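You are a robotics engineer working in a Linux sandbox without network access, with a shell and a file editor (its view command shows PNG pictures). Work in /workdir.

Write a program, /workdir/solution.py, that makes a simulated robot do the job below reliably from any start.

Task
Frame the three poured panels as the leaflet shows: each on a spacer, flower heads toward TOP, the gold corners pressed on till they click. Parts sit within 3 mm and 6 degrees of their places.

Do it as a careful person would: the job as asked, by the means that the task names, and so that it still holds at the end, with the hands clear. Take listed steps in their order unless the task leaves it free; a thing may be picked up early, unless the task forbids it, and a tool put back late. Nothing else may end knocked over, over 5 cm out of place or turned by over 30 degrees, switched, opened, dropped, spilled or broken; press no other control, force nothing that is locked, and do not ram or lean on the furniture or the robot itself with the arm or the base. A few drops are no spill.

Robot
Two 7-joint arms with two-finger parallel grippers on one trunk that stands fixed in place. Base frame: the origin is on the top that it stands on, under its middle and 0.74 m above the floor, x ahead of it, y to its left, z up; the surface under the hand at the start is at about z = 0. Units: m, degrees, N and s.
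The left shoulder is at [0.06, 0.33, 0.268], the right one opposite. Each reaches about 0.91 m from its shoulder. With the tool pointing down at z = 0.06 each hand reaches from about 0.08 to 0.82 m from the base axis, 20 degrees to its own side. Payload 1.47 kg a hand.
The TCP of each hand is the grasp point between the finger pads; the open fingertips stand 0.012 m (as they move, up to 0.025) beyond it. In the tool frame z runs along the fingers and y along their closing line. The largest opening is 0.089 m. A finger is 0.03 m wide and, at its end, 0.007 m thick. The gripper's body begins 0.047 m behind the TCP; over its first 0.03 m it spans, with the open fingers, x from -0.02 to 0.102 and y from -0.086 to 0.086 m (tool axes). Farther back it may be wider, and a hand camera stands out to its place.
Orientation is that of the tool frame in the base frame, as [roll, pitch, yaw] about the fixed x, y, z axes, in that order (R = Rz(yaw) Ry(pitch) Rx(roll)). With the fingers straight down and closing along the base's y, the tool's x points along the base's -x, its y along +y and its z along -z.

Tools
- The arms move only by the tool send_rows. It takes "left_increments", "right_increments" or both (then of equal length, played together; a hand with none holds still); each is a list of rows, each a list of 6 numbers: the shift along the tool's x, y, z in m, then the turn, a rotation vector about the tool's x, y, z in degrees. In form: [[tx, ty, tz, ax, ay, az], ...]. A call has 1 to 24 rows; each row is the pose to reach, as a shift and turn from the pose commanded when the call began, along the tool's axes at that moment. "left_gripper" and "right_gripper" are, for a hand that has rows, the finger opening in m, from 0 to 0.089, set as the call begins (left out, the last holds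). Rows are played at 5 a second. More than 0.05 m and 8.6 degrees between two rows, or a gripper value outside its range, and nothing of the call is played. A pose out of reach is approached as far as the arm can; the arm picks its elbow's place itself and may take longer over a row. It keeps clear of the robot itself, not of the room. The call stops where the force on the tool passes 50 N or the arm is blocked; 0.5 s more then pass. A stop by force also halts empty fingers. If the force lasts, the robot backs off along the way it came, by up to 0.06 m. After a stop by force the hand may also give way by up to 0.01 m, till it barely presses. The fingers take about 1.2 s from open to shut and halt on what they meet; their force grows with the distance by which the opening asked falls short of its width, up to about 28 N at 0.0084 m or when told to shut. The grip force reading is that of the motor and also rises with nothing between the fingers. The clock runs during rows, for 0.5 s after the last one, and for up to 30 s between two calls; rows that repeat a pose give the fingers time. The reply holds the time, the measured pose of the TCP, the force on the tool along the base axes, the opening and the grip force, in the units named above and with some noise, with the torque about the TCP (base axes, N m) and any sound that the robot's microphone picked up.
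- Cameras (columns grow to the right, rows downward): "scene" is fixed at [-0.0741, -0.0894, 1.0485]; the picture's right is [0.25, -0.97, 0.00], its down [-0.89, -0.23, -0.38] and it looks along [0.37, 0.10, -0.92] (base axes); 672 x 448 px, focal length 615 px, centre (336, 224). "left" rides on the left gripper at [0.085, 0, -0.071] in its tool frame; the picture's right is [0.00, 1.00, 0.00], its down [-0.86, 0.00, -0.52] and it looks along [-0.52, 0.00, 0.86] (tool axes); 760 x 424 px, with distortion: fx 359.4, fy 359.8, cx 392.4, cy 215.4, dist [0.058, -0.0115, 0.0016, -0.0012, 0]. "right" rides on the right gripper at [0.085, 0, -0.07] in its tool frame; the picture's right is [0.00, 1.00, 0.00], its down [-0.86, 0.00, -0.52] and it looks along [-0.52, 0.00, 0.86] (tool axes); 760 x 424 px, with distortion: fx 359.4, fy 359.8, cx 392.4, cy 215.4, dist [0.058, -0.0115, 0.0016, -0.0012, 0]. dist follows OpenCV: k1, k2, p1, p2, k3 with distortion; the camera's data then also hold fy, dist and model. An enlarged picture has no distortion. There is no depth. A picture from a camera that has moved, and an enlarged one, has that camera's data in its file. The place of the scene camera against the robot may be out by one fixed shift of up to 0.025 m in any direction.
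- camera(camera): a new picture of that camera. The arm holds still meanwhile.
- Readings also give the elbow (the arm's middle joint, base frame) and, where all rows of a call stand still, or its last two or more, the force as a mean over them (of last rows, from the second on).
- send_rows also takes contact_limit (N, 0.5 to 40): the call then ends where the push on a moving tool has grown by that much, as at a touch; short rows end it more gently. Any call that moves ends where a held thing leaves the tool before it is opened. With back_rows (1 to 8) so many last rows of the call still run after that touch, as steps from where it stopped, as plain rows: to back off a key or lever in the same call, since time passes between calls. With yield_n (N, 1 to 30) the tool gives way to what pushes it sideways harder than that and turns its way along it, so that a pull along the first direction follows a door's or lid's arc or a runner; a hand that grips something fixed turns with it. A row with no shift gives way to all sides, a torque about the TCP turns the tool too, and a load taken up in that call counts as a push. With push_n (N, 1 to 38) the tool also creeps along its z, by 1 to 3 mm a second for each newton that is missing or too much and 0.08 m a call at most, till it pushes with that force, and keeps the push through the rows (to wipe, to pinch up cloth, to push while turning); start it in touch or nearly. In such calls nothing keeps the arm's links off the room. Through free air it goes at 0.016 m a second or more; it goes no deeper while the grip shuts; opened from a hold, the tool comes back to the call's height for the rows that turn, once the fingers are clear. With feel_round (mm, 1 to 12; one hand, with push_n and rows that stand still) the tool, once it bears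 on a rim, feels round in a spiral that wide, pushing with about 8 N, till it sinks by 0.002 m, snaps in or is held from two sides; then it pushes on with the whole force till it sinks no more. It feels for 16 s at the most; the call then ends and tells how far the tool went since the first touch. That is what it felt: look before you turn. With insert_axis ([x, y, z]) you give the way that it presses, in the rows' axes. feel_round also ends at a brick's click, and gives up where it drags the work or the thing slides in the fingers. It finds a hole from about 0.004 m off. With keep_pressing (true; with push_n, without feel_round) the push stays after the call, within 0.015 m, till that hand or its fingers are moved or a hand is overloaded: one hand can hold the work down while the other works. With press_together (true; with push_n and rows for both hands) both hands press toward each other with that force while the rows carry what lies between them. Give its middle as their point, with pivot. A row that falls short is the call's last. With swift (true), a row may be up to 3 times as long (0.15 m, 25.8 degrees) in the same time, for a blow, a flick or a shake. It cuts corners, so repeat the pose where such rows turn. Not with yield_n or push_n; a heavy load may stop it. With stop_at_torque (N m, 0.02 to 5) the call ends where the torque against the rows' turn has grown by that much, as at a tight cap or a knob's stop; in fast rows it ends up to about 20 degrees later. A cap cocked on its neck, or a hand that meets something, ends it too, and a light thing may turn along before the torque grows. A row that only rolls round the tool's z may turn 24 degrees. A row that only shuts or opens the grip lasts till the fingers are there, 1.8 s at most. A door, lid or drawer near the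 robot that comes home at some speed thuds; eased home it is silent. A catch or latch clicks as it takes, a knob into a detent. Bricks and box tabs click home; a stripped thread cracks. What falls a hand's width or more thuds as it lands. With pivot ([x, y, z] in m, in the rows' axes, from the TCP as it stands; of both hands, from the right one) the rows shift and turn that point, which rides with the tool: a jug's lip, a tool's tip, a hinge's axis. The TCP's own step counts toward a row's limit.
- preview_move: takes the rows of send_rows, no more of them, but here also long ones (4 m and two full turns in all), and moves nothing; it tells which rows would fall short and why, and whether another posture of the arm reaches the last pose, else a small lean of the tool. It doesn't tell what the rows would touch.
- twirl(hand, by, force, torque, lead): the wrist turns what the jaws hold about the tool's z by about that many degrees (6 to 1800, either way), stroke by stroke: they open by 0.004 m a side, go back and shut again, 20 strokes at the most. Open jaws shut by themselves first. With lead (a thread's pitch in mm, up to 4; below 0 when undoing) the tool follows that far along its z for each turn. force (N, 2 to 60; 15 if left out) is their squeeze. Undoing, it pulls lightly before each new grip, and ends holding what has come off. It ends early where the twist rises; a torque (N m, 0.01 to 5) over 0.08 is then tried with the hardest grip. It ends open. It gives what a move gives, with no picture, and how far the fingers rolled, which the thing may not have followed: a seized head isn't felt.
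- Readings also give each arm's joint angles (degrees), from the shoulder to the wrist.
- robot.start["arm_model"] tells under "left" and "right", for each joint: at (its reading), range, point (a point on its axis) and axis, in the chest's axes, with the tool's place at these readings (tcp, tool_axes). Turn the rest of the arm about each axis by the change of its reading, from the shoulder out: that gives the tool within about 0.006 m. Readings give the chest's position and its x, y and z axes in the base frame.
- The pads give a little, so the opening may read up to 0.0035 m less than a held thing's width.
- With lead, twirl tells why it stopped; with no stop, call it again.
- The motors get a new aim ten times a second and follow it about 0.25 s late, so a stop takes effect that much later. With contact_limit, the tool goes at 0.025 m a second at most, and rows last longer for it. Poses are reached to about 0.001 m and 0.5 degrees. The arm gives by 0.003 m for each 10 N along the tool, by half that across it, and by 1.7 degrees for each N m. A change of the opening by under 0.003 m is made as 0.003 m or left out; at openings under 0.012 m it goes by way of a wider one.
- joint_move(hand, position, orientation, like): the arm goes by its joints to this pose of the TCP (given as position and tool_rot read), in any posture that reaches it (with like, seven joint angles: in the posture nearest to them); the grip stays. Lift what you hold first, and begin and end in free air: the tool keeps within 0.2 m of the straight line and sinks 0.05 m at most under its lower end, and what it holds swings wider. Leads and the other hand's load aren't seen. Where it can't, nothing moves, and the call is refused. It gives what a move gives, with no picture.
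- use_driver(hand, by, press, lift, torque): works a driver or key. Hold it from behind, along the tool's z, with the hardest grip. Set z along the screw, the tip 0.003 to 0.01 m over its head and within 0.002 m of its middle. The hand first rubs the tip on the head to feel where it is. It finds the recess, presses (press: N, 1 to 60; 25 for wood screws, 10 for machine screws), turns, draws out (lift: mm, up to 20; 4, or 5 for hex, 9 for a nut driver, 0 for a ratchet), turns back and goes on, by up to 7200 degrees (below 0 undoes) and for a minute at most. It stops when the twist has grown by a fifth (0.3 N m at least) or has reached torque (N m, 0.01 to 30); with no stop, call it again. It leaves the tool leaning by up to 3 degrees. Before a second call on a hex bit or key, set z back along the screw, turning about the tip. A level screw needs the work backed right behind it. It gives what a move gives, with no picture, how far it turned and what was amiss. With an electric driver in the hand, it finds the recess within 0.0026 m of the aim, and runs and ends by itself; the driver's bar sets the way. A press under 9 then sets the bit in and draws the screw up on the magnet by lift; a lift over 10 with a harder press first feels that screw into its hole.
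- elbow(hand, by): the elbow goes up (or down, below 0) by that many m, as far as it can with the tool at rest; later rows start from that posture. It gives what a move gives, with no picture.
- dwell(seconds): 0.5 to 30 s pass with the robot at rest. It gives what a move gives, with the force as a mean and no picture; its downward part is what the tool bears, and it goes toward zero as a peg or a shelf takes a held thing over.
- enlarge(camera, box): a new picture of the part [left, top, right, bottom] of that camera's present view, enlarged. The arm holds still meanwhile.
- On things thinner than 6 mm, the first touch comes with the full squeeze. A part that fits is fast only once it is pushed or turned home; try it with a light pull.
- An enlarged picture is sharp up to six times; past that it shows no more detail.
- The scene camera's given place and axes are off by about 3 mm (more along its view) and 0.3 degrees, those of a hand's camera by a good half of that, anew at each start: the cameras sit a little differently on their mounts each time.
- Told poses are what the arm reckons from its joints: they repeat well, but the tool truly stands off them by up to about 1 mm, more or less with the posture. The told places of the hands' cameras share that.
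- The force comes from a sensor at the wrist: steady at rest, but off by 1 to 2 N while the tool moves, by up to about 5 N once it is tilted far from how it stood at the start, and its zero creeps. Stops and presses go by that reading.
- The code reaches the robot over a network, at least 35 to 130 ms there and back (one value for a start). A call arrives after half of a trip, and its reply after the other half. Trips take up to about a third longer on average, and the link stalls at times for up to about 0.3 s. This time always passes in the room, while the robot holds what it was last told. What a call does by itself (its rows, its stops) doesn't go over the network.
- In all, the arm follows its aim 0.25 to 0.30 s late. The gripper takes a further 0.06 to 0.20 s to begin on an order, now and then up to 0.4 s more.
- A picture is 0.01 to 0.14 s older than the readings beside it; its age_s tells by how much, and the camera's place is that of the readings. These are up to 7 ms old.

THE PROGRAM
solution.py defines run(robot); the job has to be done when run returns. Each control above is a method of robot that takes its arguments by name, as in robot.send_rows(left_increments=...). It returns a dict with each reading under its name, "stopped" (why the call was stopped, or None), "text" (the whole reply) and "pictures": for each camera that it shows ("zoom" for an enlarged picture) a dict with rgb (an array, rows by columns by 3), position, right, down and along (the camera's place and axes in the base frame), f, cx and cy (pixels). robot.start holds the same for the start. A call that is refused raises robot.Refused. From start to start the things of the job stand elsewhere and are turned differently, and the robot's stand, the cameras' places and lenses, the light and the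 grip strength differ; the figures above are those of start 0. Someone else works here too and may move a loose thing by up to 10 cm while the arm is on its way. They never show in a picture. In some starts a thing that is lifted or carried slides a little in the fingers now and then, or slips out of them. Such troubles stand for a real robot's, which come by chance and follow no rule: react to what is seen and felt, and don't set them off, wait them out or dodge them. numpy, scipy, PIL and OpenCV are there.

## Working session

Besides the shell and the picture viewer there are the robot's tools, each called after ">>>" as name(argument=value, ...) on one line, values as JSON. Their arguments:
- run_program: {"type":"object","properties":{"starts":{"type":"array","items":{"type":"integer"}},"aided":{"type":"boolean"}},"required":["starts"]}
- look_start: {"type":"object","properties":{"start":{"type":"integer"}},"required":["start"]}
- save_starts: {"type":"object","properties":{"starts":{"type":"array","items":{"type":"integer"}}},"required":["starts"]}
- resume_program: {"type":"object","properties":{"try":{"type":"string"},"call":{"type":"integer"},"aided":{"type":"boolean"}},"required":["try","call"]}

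Start 0 reads:
t: 0.0
left_position: [0.4074, 0.2202, 0.2537]
left_tool_rot: [179.9, 0.0, -180.0]
left_ft_force: [0.0, 0.0, 0.0]
left_torque: [0.0, 0.0, 0.0]
left_grip_width: 0.0888
left_grasp_force: 0.1
left_joint angles: [36.8, -22.3, -16.9, 133.7, -6.9, 67.9, -156.3]
left_elbow: [0.0172, 0.3809, 0.5583]
right_position: [0.4368, -0.1508, 0.2631]
right_tool_rot: [-179.9, -0.2, -179.9]
right_ft_force: [0.0, 0.0, 0.0]
right_torque: [0.0, 0.0, 0.0]
right_grip_width: 0.0888
right_grasp_force: 0.0
right_joint angles: [83.4, -18.9, -51.7, 122.5, -15.7, 70.4, -141.4]
right_elbow: [0.094, -0.399, 0.5561]
chest position: [-0.0, -0.0, 0.2679]
chest axes: [[1.0, 0.0004, 0.0], [-0.0004, 1.0, 0.0], [0.0, 0.0, 1.0]]
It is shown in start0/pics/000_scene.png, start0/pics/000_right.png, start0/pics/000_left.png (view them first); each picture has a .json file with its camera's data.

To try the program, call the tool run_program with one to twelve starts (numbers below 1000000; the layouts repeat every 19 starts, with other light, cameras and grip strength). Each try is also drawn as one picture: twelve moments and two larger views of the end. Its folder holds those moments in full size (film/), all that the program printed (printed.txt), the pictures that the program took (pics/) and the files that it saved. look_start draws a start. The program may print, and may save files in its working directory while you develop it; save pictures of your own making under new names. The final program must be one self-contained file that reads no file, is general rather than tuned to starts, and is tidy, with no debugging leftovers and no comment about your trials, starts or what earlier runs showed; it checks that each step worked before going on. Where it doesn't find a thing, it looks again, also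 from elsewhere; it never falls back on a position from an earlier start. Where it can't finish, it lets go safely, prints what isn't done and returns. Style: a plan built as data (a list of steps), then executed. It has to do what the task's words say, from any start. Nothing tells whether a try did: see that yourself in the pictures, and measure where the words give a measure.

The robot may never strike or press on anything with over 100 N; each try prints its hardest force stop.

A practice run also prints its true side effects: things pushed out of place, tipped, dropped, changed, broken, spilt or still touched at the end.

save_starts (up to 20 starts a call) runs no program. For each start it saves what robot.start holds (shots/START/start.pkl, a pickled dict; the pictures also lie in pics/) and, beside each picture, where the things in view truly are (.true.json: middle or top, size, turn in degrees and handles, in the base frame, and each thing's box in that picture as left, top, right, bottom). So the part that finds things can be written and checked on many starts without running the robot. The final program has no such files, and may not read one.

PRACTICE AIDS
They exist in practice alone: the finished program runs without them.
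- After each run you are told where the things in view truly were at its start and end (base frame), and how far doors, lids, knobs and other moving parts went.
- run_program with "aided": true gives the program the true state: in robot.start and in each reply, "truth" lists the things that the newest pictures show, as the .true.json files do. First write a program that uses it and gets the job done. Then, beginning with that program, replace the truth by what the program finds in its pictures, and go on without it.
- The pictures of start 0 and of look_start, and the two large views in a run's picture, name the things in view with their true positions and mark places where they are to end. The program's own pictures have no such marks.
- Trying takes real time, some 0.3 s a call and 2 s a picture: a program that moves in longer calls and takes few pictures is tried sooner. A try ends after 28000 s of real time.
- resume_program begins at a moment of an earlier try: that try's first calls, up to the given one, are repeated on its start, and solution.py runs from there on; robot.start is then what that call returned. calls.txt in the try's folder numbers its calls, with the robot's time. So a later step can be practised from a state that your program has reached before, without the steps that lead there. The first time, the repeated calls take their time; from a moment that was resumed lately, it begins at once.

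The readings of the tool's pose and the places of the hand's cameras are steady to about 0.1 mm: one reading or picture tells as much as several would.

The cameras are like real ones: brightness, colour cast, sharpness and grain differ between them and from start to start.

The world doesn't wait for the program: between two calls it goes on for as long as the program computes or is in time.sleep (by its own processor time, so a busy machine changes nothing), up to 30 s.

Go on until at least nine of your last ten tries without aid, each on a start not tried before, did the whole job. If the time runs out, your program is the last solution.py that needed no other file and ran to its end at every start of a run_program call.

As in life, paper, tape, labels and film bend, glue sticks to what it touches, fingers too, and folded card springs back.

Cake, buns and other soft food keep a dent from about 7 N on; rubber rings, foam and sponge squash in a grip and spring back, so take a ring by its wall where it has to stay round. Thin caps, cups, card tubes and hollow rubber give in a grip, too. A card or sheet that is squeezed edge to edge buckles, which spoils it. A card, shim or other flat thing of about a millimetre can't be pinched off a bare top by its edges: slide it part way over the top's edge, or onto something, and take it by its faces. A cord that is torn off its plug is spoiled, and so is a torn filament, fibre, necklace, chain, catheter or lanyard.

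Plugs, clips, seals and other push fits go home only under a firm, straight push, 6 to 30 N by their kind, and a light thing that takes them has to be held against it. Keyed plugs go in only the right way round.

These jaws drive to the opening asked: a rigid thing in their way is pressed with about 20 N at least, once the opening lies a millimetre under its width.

```bash
cd /workdir; ls -laR . | head -50; cat start0/pics/*.json; nproc; free -g; python3 --version
```

```text
.:
total 16
drwxr-xr-x  4 agent agent 4096 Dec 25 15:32 .
drwxr-xr-x 22 root  root  4096 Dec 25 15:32 ..
drwxr-xr-x  2 agent agent 4096 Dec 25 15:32 pics
drwxr-xr-x  3 agent agent 4096 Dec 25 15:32 start0

./pics:
total 8
drwxr-xr-x 2 agent agent 4096 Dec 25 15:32 .
drwxr-xr-x 4 agent agent 4096 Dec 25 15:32 ..

./start0:
total 12
drwxr-xr-x 3 agent agent 4096 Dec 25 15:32 .
drwxr-xr-x 4 agent agent 4096 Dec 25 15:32 ..
drwxr-xr-x 2 agent agent 4096 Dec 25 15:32 pics

./start0/pics:
total 1296
drwxr-xr-x 2 agent agent   4096 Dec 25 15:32 .
drwxr-xr-x 3 agent agent   4096 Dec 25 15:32 ..
-rw-r--r-- 1 agent agent    272 Jan  1  1970 000_left.json
-rw-r--r-- 1 agent agent 412405 Jan  1  1970 000_left.png
-rw-r--r-- 1 agent agent    274 Jan  1  1970 000_right.json
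-rw-r--r-- 1 agent agent 476673 Jan  1  1970 000_right.png
-rw-r--r-- 1 agent agent    200 Jan  1  1970 000_scene.json
-rw-r--r-- 1 agent agent 410636 Jan  1  1970 000_scene.png
{"position": [0.323, 0.2198, 0.3242], "right": [-0.0004, 1.0, 0.0003], "down": [0.8566, 0.0002, 0.5158], "along": [0.5158, 0.0005, -0.8566], "f": 359.4, "cx": 392.4, "cy": 215.4, "fy": 359.8, "dist": [0.058, -0.0115, 0.0016, -0.0012, 0], "model": "radial", "age_s": 0.024}{"position": [0.352, -0.151, 0.3341], "right": [-0.0016, 1.0, -0.0027], "down": [0.8581, 0.0028, 0.5136], "along": [0.5136, -0.0015, -0.8581], "f": 359.4, "cx": 392.4, "cy": 215.4, "fy": 359.8, "dist": [0.058, -0.0115, 0.0016, -0.0012, 0], "model": "radial", "age_s": 0.025}{"position": [-0.0741, -0.0894, 1.0485], "right": [0.2536, -0.9673, 0.0], "down": [-0.8931, -0.2342, -0.3841], "along": [0.3716, 0.0974, -0.9233], "f": 615.4, "cx": 336.0, "cy": 224.0, "age_s": 0.022}2
               total        used        free      shared  buff/cache   available
Mem:               3           0           3           0           0           3
Swap:              0           0           0
Python 3.13.15
```

View /workdir/start0/pics/000_scene.png

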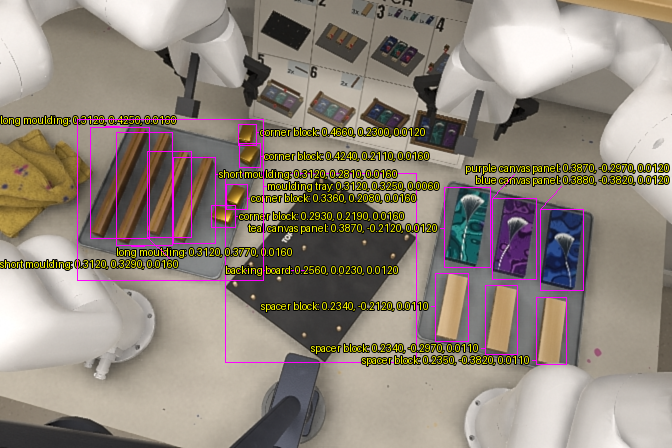

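View /workdir/start0/pics/000_right.png

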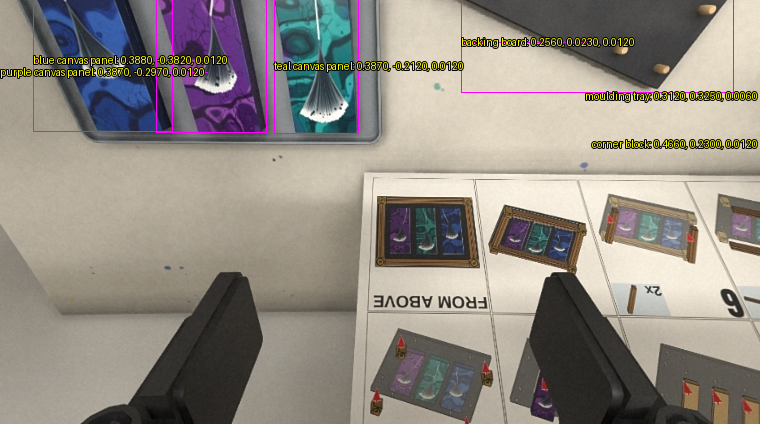

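View /workdir/start0/pics/000_left.png

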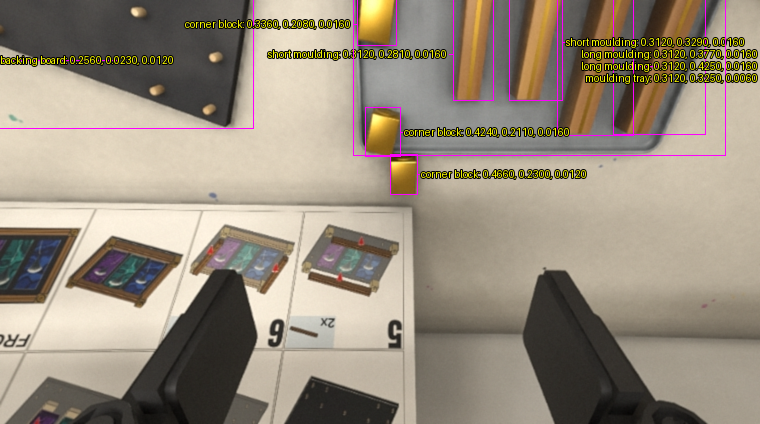

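>>> save_starts(starts=[0,1,2,3,4,5,6,7,8,9,10,11,12,13,14,15,16,17,18])

```text
shots/0: start.pkl, pics/000_scene.true.json, pics/000_right.true.json, pics/000_left.true.json
shots/1: start.pkl, pics/000_scene.true.json, pics/000_right.true.json, pics/000_left.true.json
shots/2: start.pkl, pics/000_scene.true.json, pics/000_right.true.json, pics/000_left.true.json
shots/3: start.pkl, pics/000_scene.true.json, pics/000_right.true.json, pics/000_left.true.json
shots/4: start.pkl, pics/000_scene.true.json, pics/000_right.true.json, pics/000_left.true.json
shots/5: start.pkl, pics/000_scene.true.json, pics/000_right.true.json, pics/000_left.true.json
shots/6: start.pkl, pics/000_scene.true.json, pics/000_right.true.json, pics/000_left.true.json
shots/7: start.pkl, pics/000_scene.true.json, pics/000_right.true.json, pics/000_left.true.json
shots/8: start.pkl, pics/000_scene.true.json, pics/000_right.true.json, pics/000_left.true.json
shots/9: start.pkl, pics/000_scene.true.json, pics/000_right.true.json, pics/000_left.true.json
shots/10: start.pkl, pics/000_scene.true.json, pics/000_right.true.json, pics/000_left.true.json
shots/11: start.pkl, pics/000_scene.true.json, pics/000_right.true.json, pics/000_left.true.json
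shots/12: start.pkl, pics/000_scene.true.json, pics/000_right.true.json, pics/000_left.true.json
shots/13: start.pkl, pics/000_scene.true.json, pics/000_right.true.json, pics/000_left.true.json
shots/14: start.pkl, pics/000_scene.true.json, pics/000_right.true.json, pics/000_left.true.json
shots/15: start.pkl, pics/000_scene.true.json, pics/000_right.true.json, pics/000_left.true.json
shots/16: start.pkl, pics/000_scene.true.json, pics/000_right.true.json, pics/000_left.true.json
shots/17: start.pkl, pics/000_scene.true.json, pics/000_right.true.json, pics/000_left.true.json
shots/18: start.pkl, pics/000_scene.true.json, pics/000_right.true.json, pics/000_left.true.json
```

>>> look_start(start=1)

```text
t: 0.0
left_position: [0.427, 0.1782, 0.2636]
left_tool_rot: [180.0, 0.0, -180.0]
left_ft_force: [0.0, 0.0, 0.0]
left_torque: [0.0, 0.0, 0.0]
left_grip_width: 0.0887
left_grasp_force: 0.0
left_joint angles: [38.7, -15.6, -14.7, 126.7, -4.2, 68.5, -153.9]
left_elbow: [0.045, 0.3591, 0.5642]
right_position: [0.3556, -0.1634, 0.3325]
right_tool_rot: [179.9, 0.0, 180.0]
right_ft_force: [0.0, 0.0, 0.0]
right_torque: [0.0, 0.0, 0.0]
right_grip_width: 0.0887
right_grasp_force: 0.1
right_joint angles: [42.0, -27.6, -9.8, 125.5, -4.5, 81.8, -146.0]
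right_elbow: [-0.0011, -0.3971, 0.5517]
chest position: [-0.0, -0.0, 0.268]
chest axes: [[1.0, 0.0004, 0.0], [-0.0004, 1.0, 0.0], [0.0, 0.0, 1.0]]
pictures: runs/002_start1/pics/000_scene.png, runs/002_start1/pics/000_right.png, runs/002_start1/pics/000_left.png
```

```bash
cd /workdir; ls -R shots/0 runs; cat shots/0/pics/000_scene.true.json; echo; python3 -c "
import pickle
d=pickle.load(open('shots/0/start.pkl','rb'))
for k,v in d.items():
    if k=='pictures':
        for c,p in v.items(): print(c,{a:(b.shape if a=='rgb' else b) for a,b in p.items()})
    else: print(k,':',v)
"
```

```text
runs:
002_start1

runs/002_start1:
pics

runs/002_start1/pics:
000_left.json
000_left.png
000_right.json
000_right.png
000_scene.json
000_scene.png

shots/0:
pics
start.pkl

shots/0/pics:
000_left.json
000_left.png
000_left.true.json
000_right.json
000_right.png
000_right.true.json
000_scene.json
000_scene.png
000_scene.true.json
{"time_s": 0.0, "things": [{"name": "backing board", "centre": [0.256, 0.023, 0.012], "size": [0.274, 0.216, 0.023], "yaw": -22.0, "tilt": 0, "foot_top_z": [0.0, 0.023], "box": [225, 173, 416, 362]}, {"name": "spacer block", "centre": [0.234, -0.212, 0.011], "size": [0.034, 0.112, 0.014], "yaw": -90.0, "tilt": 0, "foot_top_z": [0.004, 0.018], "box": [435, 273, 468, 341]}, {"name": "blue canvas panel", "centre": [0.388, -0.382, 0.012], "size": [0.055, 0.14, 0.016], "yaw": -90.0, "tilt": 0, "foot_top_z": [0.004, 0.02], "box": [540, 209, 583, 290]}, {"name": "spacer block", "centre": [0.234, -0.297, 0.011], "size": [0.034, 0.112, 0.014], "yaw": -90.0, "tilt": 0, "foot_top_z": [0.004, 0.018], "box": [485, 285, 517, 354]}, {"name": "teal canvas panel", "centre": [0.387, -0.212, 0.012], "size": [0.055, 0.14, 0.016], "yaw": -90.0, "tilt": 0, "foot_top_z": [0.004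, 0.02], "box": [444, 187, 490, 267]}, {"name": "spacer block", "centre": [0.235, -0.382, 0.011], "size": [0.034, 0.112, 0.014], "yaw": -90.0, "tilt": 0, "foot_top_z": [0.004, 0.018], "box": [536, 297, 566, 364]}, {"name": "purple canvas panel", "centre": [0.387, -0.297, 0.012], "size": [0.055, 0.14, 0.016], "yaw": -90.0, "tilt": 0, "foot_top_z": [0.004, 0.02], "box": [492, 198, 536, 279]}, {"name": "long moulding", "centre": [0.312, 0.425, 0.016], "size": [0.222, 0.018, 0.024], "yaw": -180.0, "tilt": 0, "foot_top_z": [0.004, 0.028], "box": [90, 127, 149, 238]}, {"name": "long moulding", "centre": [0.312, 0.377, 0.016], "size": [0.222, 0.018, 0.024], "yaw": -180.0, "tilt": 0, "foot_top_z": [0.004, 0.028], "box": [116, 132, 172, 245]}, {"name": "short moulding", "centre": [0.312, 0.329, 0.016], "size": [0.165, 0.018, 0.024], "yaw": -180.0, "tilt": 0, "foot_top_z": [0.004, 0.028], "box": [147, 151, 191, 237]}, {"name": "short moulding", "centre": [0.312, 0.281, 0.016], "size": [0.165, 0.018, 0.024], "yaw": -180.0, "tilt": 0, "foot_top_z": [0.004, 0.028], "box": [173, 157, 215, 243]}, {"name": "corner block", "centre": [0.336, 0.208, 0.016], "size": [0.024, 0.024, 0.034], "yaw": 166.0, "tilt": 90, "foot_top_z": [0.004, 0.028], "box": [226, 184, 247, 209]}, {"name": "corner block", "centre": [0.293, 0.219, 0.016], "size": [0.024, 0.024, 0.034], "yaw": -93.0, "tilt": 90, "foot_top_z": [0.004, 0.028], "box": [211, 205, 235, 227]}, {"name": "corner block", "centre": [0.466, 0.23, 0.012], "size": [0.024, 0.024, 0.034], "yaw": -179.0, "tilt": 90, "foot_top_z": [0.0, 0.024], "box": [238, 124, 256, 145]}, {"name": "corner block", "centre": [0.424, 0.211, 0.016], "size": [0.024, 0.024, 0.034], "yaw": 162.0, "tilt": 90, "foot_top_z": [0.004, 0.028], "box": [239, 143, 260, 167]}, {"name":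 "moulding tray", "centre": [0.312, 0.325, 0.006], "size": [0.27, 0.27, 0.011], "yaw": -90.0, "tilt": 0, "foot_top_z": [0.0, 0.011], "box": [77, 119, 263, 280]}]}
stopped : None
text : t: 0.0
left_position: [0.4074, 0.2202, 0.2537]
left_tool_rot: [179.9, 0.0, -180.0]
left_ft_force: [0.0, 0.0, 0.0]
left_torque: [0.0, 0.0, 0.0]
left_grip_width: 0.0888
left_grasp_force: 0.1
left_joint angles: [36.8, -22.3, -16.9, 133.7, -6.9, 67.9, -156.3]
left_elbow: [0.0172, 0.3809, 0.5583]
right_position: [0.4368, -0.1508, 0.2631]
right_tool_rot: [-179.9, -0.2, -179.9]
right_ft_force: [0.0, 0.0, 0.0]
right_torque: [0.0, 0.0, 0.0]
right_grip_width: 0.0888
right_grasp_force: 0.0
right_joint angles: [83.4, -18.9, -51.7, 122.5, -15.7, 70.4, -141.4]
right_elbow: [0.094, -0.399, 0.5561]
chest position: [-0.0, -0.0, 0.2679]
chest axes: [[1.0, 0.0004, 0.0], [-0.0004, 1.0, 0.0], [0.0, 0.0, 1.0]]
t : 0.0
left_position : [0.4074, 0.2202, 0.2537]
left_tool_rot : [179.9, 0.0, -180.0]
left_ft_force : [0.0, 0.0, 0.0]
left_torque : [0.0, 0.0, 0.0]
left_grip_width : 0.0888
left_grasp_force : 0.1
left_joint angles : [36.8, -22.3, -16.9, 133.7, -6.9, 67.9, -156.3]
left_elbow : [0.0172, 0.3809, 0.5583]
right_position : [0.4368, -0.1508, 0.2631]
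right_tool_rot : [-179.9, -0.2, -179.9]
right_ft_force : [0.0, 0.0, 0.0]
right_torque : [0.0, 0.0, 0.0]
right_grip_width : 0.0888
right_grasp_force : 0.0
right_joint angles : [83.4, -18.9, -51.7, 122.5, -15.7, 70.4, -141.4]
right_elbow : [0.094, -0.399, 0.5561]
chest position : [-0.0, -0.0, 0.2679]
chest axes : [[1.0, 0.0004, 0.0], [-0.0004, 1.0, 0.0], [0.0, 0.0, 1.0]]
scene {'position': array([-0.0741, -0.0894,  1.0485]), 'right': array([ 0.2536, -0.9673,  0.    ]), 'down': array([-0.8931, -0.2342, -0.3841]), 'along': array([ 0.3716,  0.0974, -0.9233]), 'f': 615.4, 'cx': 336.0, 'cy': 224.0, 'age_s': 0.022, 'rgb': (448, 672, 3)}
right {'position': array([ 0.352 , -0.151 ,  0.3341]), 'right': array([-0.0016,  1.    , -0.0027]), 'down': array([0.8581, 0.0028, 0.5136]), 'along': array([ 0.5136, -0.0015, -0.8581]), 'f': 359.4, 'cx': 392.4, 'cy': 215.4, 'fy': 359.8, 'dist': array([ 0.058 , -0.0115,  0.0016, -0.0012,  0.    ]), 'model': 'radial', 'age_s': 0.025, 'rgb': (424, 760, 3)}
left {'position': array([0.323 , 0.2198, 0.3242]), 'right': array([-4.e-04,  1.e+00,  3.e-04]), 'down': array([8.566e-01, 2.000e-04, 5.158e-01]), 'along': array([ 5.158e-01,  5.000e-04, -8.566e-01]), 'f': 359.4, 'cx': 392.4, 'cy': 215.4, 'fy': 359.8, 'dist': array([ 0.058 , -0.0115,  0.0016, -0.0012,  0.    ]), 'model': 'radial', 'age_s': 0.024, 'rgb': (424, 760, 3)}
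arm_model : {'left': {'at': [36.79, -22.33, -16.87, 133.72, -6.91, 67.9, -156.28], 'range': [[-175.0, 175.0], [-116.0, 118.0], [-175.0, 175.0], [-3.0, 181.0], [-175.0, 175.0], [-95.0, 178.0], [-175.0, 175.0]], 'point': [[0.06, 0.33, 0.0], [0.06, 0.33, 0.0], [-0.0292, 0.3967, 0.2711], [0.0172, 0.381, 0.2902], [0.3379, 0.2503, 0.2325], [0.3379, 0.2503, 0.2325], [0.4075, 0.2198, 0.1354]], 'axis': [[0.0, 0.0, -1.0], [0.5989, 0.8009, 0.0], [0.3043, -0.2275, -0.925], [0.3582, 0.9271, -0.1102], [-0.8482, 0.3725, 0.3765], [0.4025, 0.9154, 0.0012], [-0.0002, -0.0012, 1.0]], 'slides': [False, False, False, False, False, False, False], 'tcp': [0.4075, 0.22, -0.0144], 'tool_axes': [[-1.0, 0.0003, -0.0002], [0.0003, 1.0, 0.0012], [0.0002, 0.0012, -1.0]]}, 'right': {'at': [83.4, -18.94, -51.74, 122.5, -15.69, 70.37, -141.4], 'range': [[-175.0, 175.0], [-116.0, 118.0], [-175.0, 175.0], [-3.0, 181.0], [-175.0, 175.0], [-95.0, 178.0], [-175.0, 175.0]], 'point': [[0.06, -0.33, 0.0], [0.06, -0.33, 0.0], [0.0491, -0.4245, 0.2772], [0.0936, -0.3987, 0.2877], [0.378, -0.1979, 0.2419], [0.378, -0.1979, 0.2419], [0.4371, -0.1506, 0.1447]], 'axis': [[0.0, 0.0, 1.0], [-0.9934, 0.1149, 0.0], [-0.0373, -0.3225, 0.9458], [-0.5298, 0.8089, 0.2549], [0.7347, 0.5879, -0.3387], [-0.6247, 0.7809, 0.0005], [-0.0026, -0.0014, -1.0]], 'slides': [False, False, False, False, False, False, False], 'tcp': [0.4367, -0.1508, -0.0051], 'tool_axes': [[-1.0, -0.001, 0.0026], [-0.001, 1.0, -0.0014], [-0.0026, -0.0014, -1.0]]}}
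```

View /workdir/runs/002_start1/pics/000_scene.png

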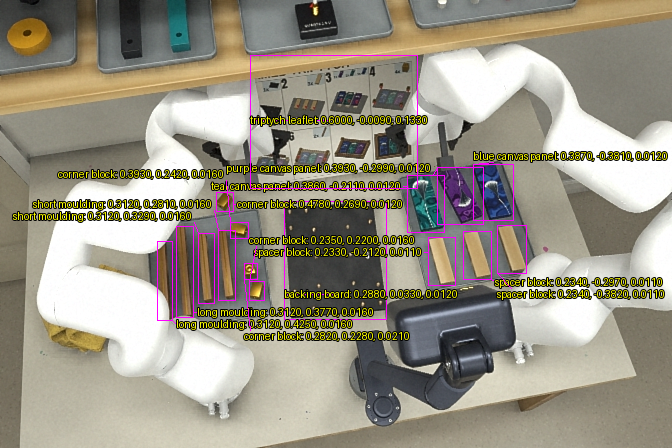

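```bash
cd /workdir; mkdir -p view; python3 -c "
import pickle,numpy as np,cv2,json
ims=[]
for s in range(19):
    d=pickle.load(open(f'shots/{s}/start.pkl','rb'))
    im=d['pictures']['scene']['rgb'][:,:,::-1].copy()
    cv2.putText(im,str(s),(5,25),0,1,(0,0,255),2)
    ims.append(im)
    p=d['pictures']['scene']
    print(s,p['position'],p['f'],im.shape, d['left_position'],d['right_position'],d['chest position'])
ims.append(ims[0]*0)
for k in range(5):
    a=ims[4*k:4*k+4]
    cv2.imwrite(f'view/m{k}.png',np.vstack([np.hstack(a[:2]),np.hstack(a[2:])]))
"
python3 -c "
import json
for s in range(19):
    T={}
    for c in ['scene','left','right']:
        for t in json.load(open(f'/workdir/shots/{s}/pics/000_{c}.true.json'))['things']:
            T[(t['name'],tuple(t['centre']))]=t
    print('---',s)
    for k in sorted(T):
        t=T[k]; print('  ',t['name'][:14],t['centre'],t['size'] if s<2 or 'board' in t['name'] else '',t['yaw'],t['tilt'],{a:b for a,b in t.items() if a not in('name','centre','size','yaw','tilt','box','foot_top_z')} or '')
" > view/all.txt; head -100 view/all.txt
```

```text
0 [-0.0741 -0.0894  1.0485] 615.4 (448, 672, 3) [0.4074, 0.2202, 0.2537] [0.4368, -0.1508, 0.2631] [-0.0, -0.0, 0.2679]
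1 [-0.2539  0.1193  1.355 ] 615.4 (448, 672, 3) [0.427, 0.1782, 0.2636] [0.3556, -0.1634, 0.3325] [-0.0, -0.0, 0.268]
2 [-0.2616  1.0416  0.8295] 615.4 (448, 672, 3) [0.4099, 0.215, 0.3243] [0.4579, -0.0643, 0.2463] [-0.0001, 0.0001, 0.2679]
3 [-0.0258  0.8525  0.387 ] 601.5 (448, 672, 3) [0.364, 0.1437, 0.3122] [0.4099, -0.215, 0.3184] [-0.0001, 0.0001, 0.268]
4 [-0.0028 -0.8106  0.5285] 551.7 (448, 672, 3) [0.3711, 0.1251, 0.299] [0.4405, -0.1419, 0.2646] [0.0001, 0.0001, 0.268]
5 [0.0681 0.7072 0.702 ] 560.1 (448, 672, 3) [0.4373, 0.1533, 0.2791] [0.3957, -0.2397, 0.2761] [-0.0001, -0.0001, 0.2681]
6 [ 0.0233 -0.1055  1.0738] 615.4 (448, 672, 3) [0.4291, 0.1744, 0.3076] [0.4108, -0.2136, 0.2823] [0.0, -0.0002, 0.268]
7 [-0.152  -1.1591  0.5135] 615.4 (448, 672, 3) [0.4642, 0.18, 0.2555] [0.4417, -0.1375, 0.2941] [-0.0, 0.0001, 0.2679]
8 [0.065  0.7955 0.6439] 492.8 (448, 672, 3) [0.2875, 0.1414, 0.3448] [0.3651, -0.142, 0.3265] [0.0001, -0.0, 0.268]
9 [0.0445 0.9553 0.335 ] 606.7 (448, 672, 3) [0.4603, 0.3284, 0.2659] [0.3142, -0.0641, 0.3289] [0.0001, 0.0001, 0.268]
10 [ 0.0255 -0.1676  1.1369] 615.4 (448, 672, 3) [0.3175, 0.0421, 0.327] [0.2674, -0.6732, 0.3335] [-0.0, 0.0, 0.268]
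11 [-0.1158 -0.4084  0.9337] 615.4 (448, 672, 3) [0.4111, 0.2137, 0.2632] [0.4273, -0.1771, 0.2613] [-0.0001, 0.0001, 0.2681]
12 [-1.0969 -1.4816  1.2223] 615.4 (448, 672, 3) [0.3888, 0.045, 0.2805] [0.4301, -0.4145, 0.2406] [0.0001, 0.0001, 0.268]
13 [0.0599 0.7543 0.7093] 505.8 (448, 672, 3) [0.4371, 0.1522, 0.2628] [0.37, -0.1283, 0.3184] [-0.0001, -0.0, 0.268]
14 [-0.2051  0.2035  1.3712] 615.4 (448, 672, 3) [0.3597, 0.1549, 0.3249] [0.2857, -0.1452, 0.3431] [-0.0, 0.0, 0.268]
15 [ 0.0021 -0.8442  0.4668] 565.9 (448, 672, 3) [0.4386, 0.1505, 0.2522] [0.4324, -0.1658, 0.2806] [0.0003, -0.0, 0.2679]
16 [-0.0583 -0.2259  1.0516] 615.4 (448, 672, 3) [0.3196, 0.0215, 0.3299] [0.4139, -0.2727, 0.2923] [-0.0001, 0.0001, 0.2681]
17 [-0.2603 -1.2522  1.4688] 615.4 (448, 672, 3) [0.4615, -0.0387, 0.2178] [0.0674, -0.7305, 0.294] [0.0001, 0.0001, 0.2679]
18 [ 0.0457 -0.3498  1.0896] 482.2 (448, 672, 3) [0.3203, -0.0074, 0.3224] [0.0687, -0.7304, 0.2487] [-0.0001, 0.0, 0.268]
--- 0
   backing board [0.256, 0.023, 0.012] [0.274, 0.216, 0.023] -22.0 0 
   blue canvas pa [0.388, -0.382, 0.012] [0.055, 0.14, 0.016] -90.0 0 
   corner block [0.293, 0.219, 0.016] [0.024, 0.024, 0.034] -93.0 90 
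   corner block [0.336, 0.208, 0.016] [0.024, 0.024, 0.034] 166.0 90 
   corner block [0.424, 0.211, 0.016] [0.024, 0.024, 0.034] 162.0 90 
   corner block [0.466, 0.23, 0.012] [0.024, 0.024, 0.034] -179.0 90 
   long moulding [0.312, 0.377, 0.016] [0.222, 0.018, 0.024] -180.0 0 
   long moulding [0.312, 0.425, 0.016] [0.222, 0.018, 0.024] -180.0 0 
   moulding tray [0.312, 0.325, 0.006] [0.27, 0.27, 0.011] -90.0 0 
   purple canvas  [0.387, -0.297, 0.012] [0.055, 0.14, 0.016] -90.0 0 
   short moulding [0.312, 0.281, 0.016] [0.165, 0.018, 0.024] -180.0 0 
   short moulding [0.312, 0.329, 0.016] [0.165, 0.018, 0.024] -180.0 0 
   spacer block [0.234, -0.297, 0.011] [0.034, 0.112, 0.014] -90.0 0 
   spacer block [0.234, -0.212, 0.011] [0.034, 0.112, 0.014] -90.0 0 
   spacer block [0.235, -0.382, 0.011] [0.034, 0.112, 0.014] -90.0 0 
   teal canvas pa [0.387, -0.212, 0.012] [0.055, 0.14, 0.016] -90.0 0 
--- 1
   backing board [0.288, 0.033, 0.012] [0.274, 0.216, 0.023] 175.0 0 
   blue canvas pa [0.387, -0.381, 0.012] [0.055, 0.14, 0.016] -90.0 0 
   corner block [0.235, 0.22, 0.016] [0.024, 0.024, 0.034] -16.0 90 
   corner block [0.282, 0.228, 0.021] [0.024, 0.024, 0.034] -90.0 0 
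   corner block [0.393, 0.242, 0.016] [0.024, 0.024, 0.034] 68.0 90 
   corner block [0.478, 0.269, 0.012] [0.024, 0.024, 0.034] -42.0 90 
   long moulding [0.312, 0.377, 0.016] [0.222, 0.018, 0.024] -180.0 0 
   long moulding [0.312, 0.425, 0.016] [0.222, 0.018, 0.024] -180.0 0 
   purple canvas  [0.393, -0.299, 0.012] [0.055, 0.14, 0.016] 101.0 0 
   short moulding [0.312, 0.281, 0.016] [0.165, 0.018, 0.024] -180.0 0 
   short moulding [0.312, 0.329, 0.016] [0.165, 0.018, 0.024] -180.0 0 
   spacer block [0.233, -0.212, 0.011] [0.034, 0.112, 0.014] -90.0 0 
   spacer block [0.234, -0.382, 0.011] [0.034, 0.112, 0.014] -90.0 0 
   spacer block [0.234, -0.297, 0.011] [0.034, 0.112, 0.014] -90.0 0 
   teal canvas pa [0.386, -0.211, 0.012] [0.055, 0.14, 0.016] -90.0 0 
   triptych leafl [0.6, -0.009, 0.133] [0.42, 0.193, 0.265] -91.0 0 
--- 2
   backing board [0.298, 0.065, 0.012] [0.274, 0.216, 0.023] -99.0 0 
   blue canvas pa [0.359, -0.329, 0.012]  -91.0 0 
   corner block [0.201, 0.274, 0.016]  159.0 90 
   corner block [0.281, 0.292, 0.016]  -156.0 90 
   corner block [0.46, 0.244, 0.012]  87.0 90 
   corner block [0.466, 0.302, 0.012]  -103.0 90 
   long moulding [0.312, 0.427, 0.016]  180.0 0 
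   long moulding [0.312, 0.475, 0.016]  180.0 0 
   moulding tray [0.312, 0.375, 0.006]  -90.0 0 
   panel tray [0.292, -0.242, 0.006]  -91.0 0 
   purple canvas  [0.36, -0.244, 0.012]  -91.0 0 
   short moulding [0.312, 0.331, 0.016]  -180.0 0 
   short moulding [0.312, 0.379, 0.016]  180.0 0 
   teal canvas pa [0.362, -0.159, 0.012]  -91.0 0 
   triptych leafl [0.598, 0.092, 0.133]  -90.0 0 
--- 3
   backing board [0.332, -0.002, 0.012] [0.274, 0.216, 0.023] -9.0 0 
   blue canvas pa [0.387, -0.384, 0.012]  -93.0 0 
   corner block [0.22, 0.193, 0.016]  -170.0 90 
   corner block [0.305, 0.2, 0.016]  115.0 90 
   corner block [0.347, 0.201, 0.021]  -91.0 0 
   corner block [0.407, 0.199, 0.021]  -91.0 0 
   long moulding [0.321, 0.35, 0.016]  179.0 0 
   long moulding [0.322, 0.398, 0.016]  179.0 0 
   panel tray [0.324, -0.296, 0.006]  -93.0 0 
   purple canvas  [0.392, -0.3, 0.012]  -93.0 0 
   short moulding [0.319, 0.254, 0.016]  179.0 0 
   short moulding [0.32, 0.302, 0.016]  179.0 0 
   spacer block [0.238, -0.267, 0.011]  -94.0 0 
   spacer block [0.244, -0.206, 0.011]  -93.0 0 
   teal canvas pa [0.397, -0.215, 0.012]  -93.0 0 
   triptych leafl [0.599, 0.015, 0.133]  -90.0 0 
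--- 4
   backing board [0.293, 0.018, 0.012] [0.274, 0.216, 0.023] 83.0 0 
   blue canvas pa [0.387, -0.381, 0.012]  -90.0 0 
   corner block [0.282, 0.228, 0.021]  -90.0 0 
   corner block [0.422, 0.274, 0.016]  -3.0 90 
   corner block [0.485, 0.319, 0.012]  108.0 90 
   long moulding [0.312, 0.377, 0.016]  -180.0 0 
   long moulding [0.312, 0.425, 0.016]  -180.0 0 
   panel tray [0.319, -0.296, 0.006]  -90.0 0 
   purple canvas  [0.387, -0.296, 0.012]  -90.0 0 
   short moulding [0.312, 0.281, 0.016]  -180.0 0 
   short moulding [0.312, 0.329, 0.016]  -180.0 0 
   spacer block [0.234, -0.381, 0.011]  -90.0 0 
   spacer block [0.234, -0.211, 0.011]  -90.0 0 
   spacer block [0.235, -0.259, 0.011]  91.0 0 
   teal canvas pa [0.387, -0.211, 0.012]  -90.0 0 
   triptych leafl [0.593, 0.022, 0.133]  -92.0 0 
--- 5
   backing board [0.305, -0.016, 0.012] [0.274, 0.216, 0.023] -170.0 0 
   blue canvas pa [0.372, -0.425, 0.012]  -91.0 0 
   corner block [0.247, 0.178, 0.016]  -125.0 90 
   corner block [0.387, 0.168, 0.016]  155.0 90 
   corner block [0.429, 0.234, 0.016]  -81.0 90 
   corner block [0.483, 0.241, 0.012]  -139.0 90 
   long moulding [0.312, 0.327, 0.016]  -180.0 0 
   long moulding [0.312, 0.375, 0.016]  -180.0 0 
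   purple canvas  [0.374, -0.34, 0.012]  -91.0 0 
   short moulding [0.312, 0.231, 0.016]  -180.0 0 
   short moulding [0.312, 0.279, 0.016]  -180.0 0 
   spacer block [0.219, -0.422, 0.011]  -91.0 0 
   spacer block [0.221, -0.337, 0.011]  -91.0 0 
   spacer block [0.223, -0.252, 0.011]  -91.0 0 
   teal canvas pa [0.376, -0.255, 0.012]  -91.0 0 
```

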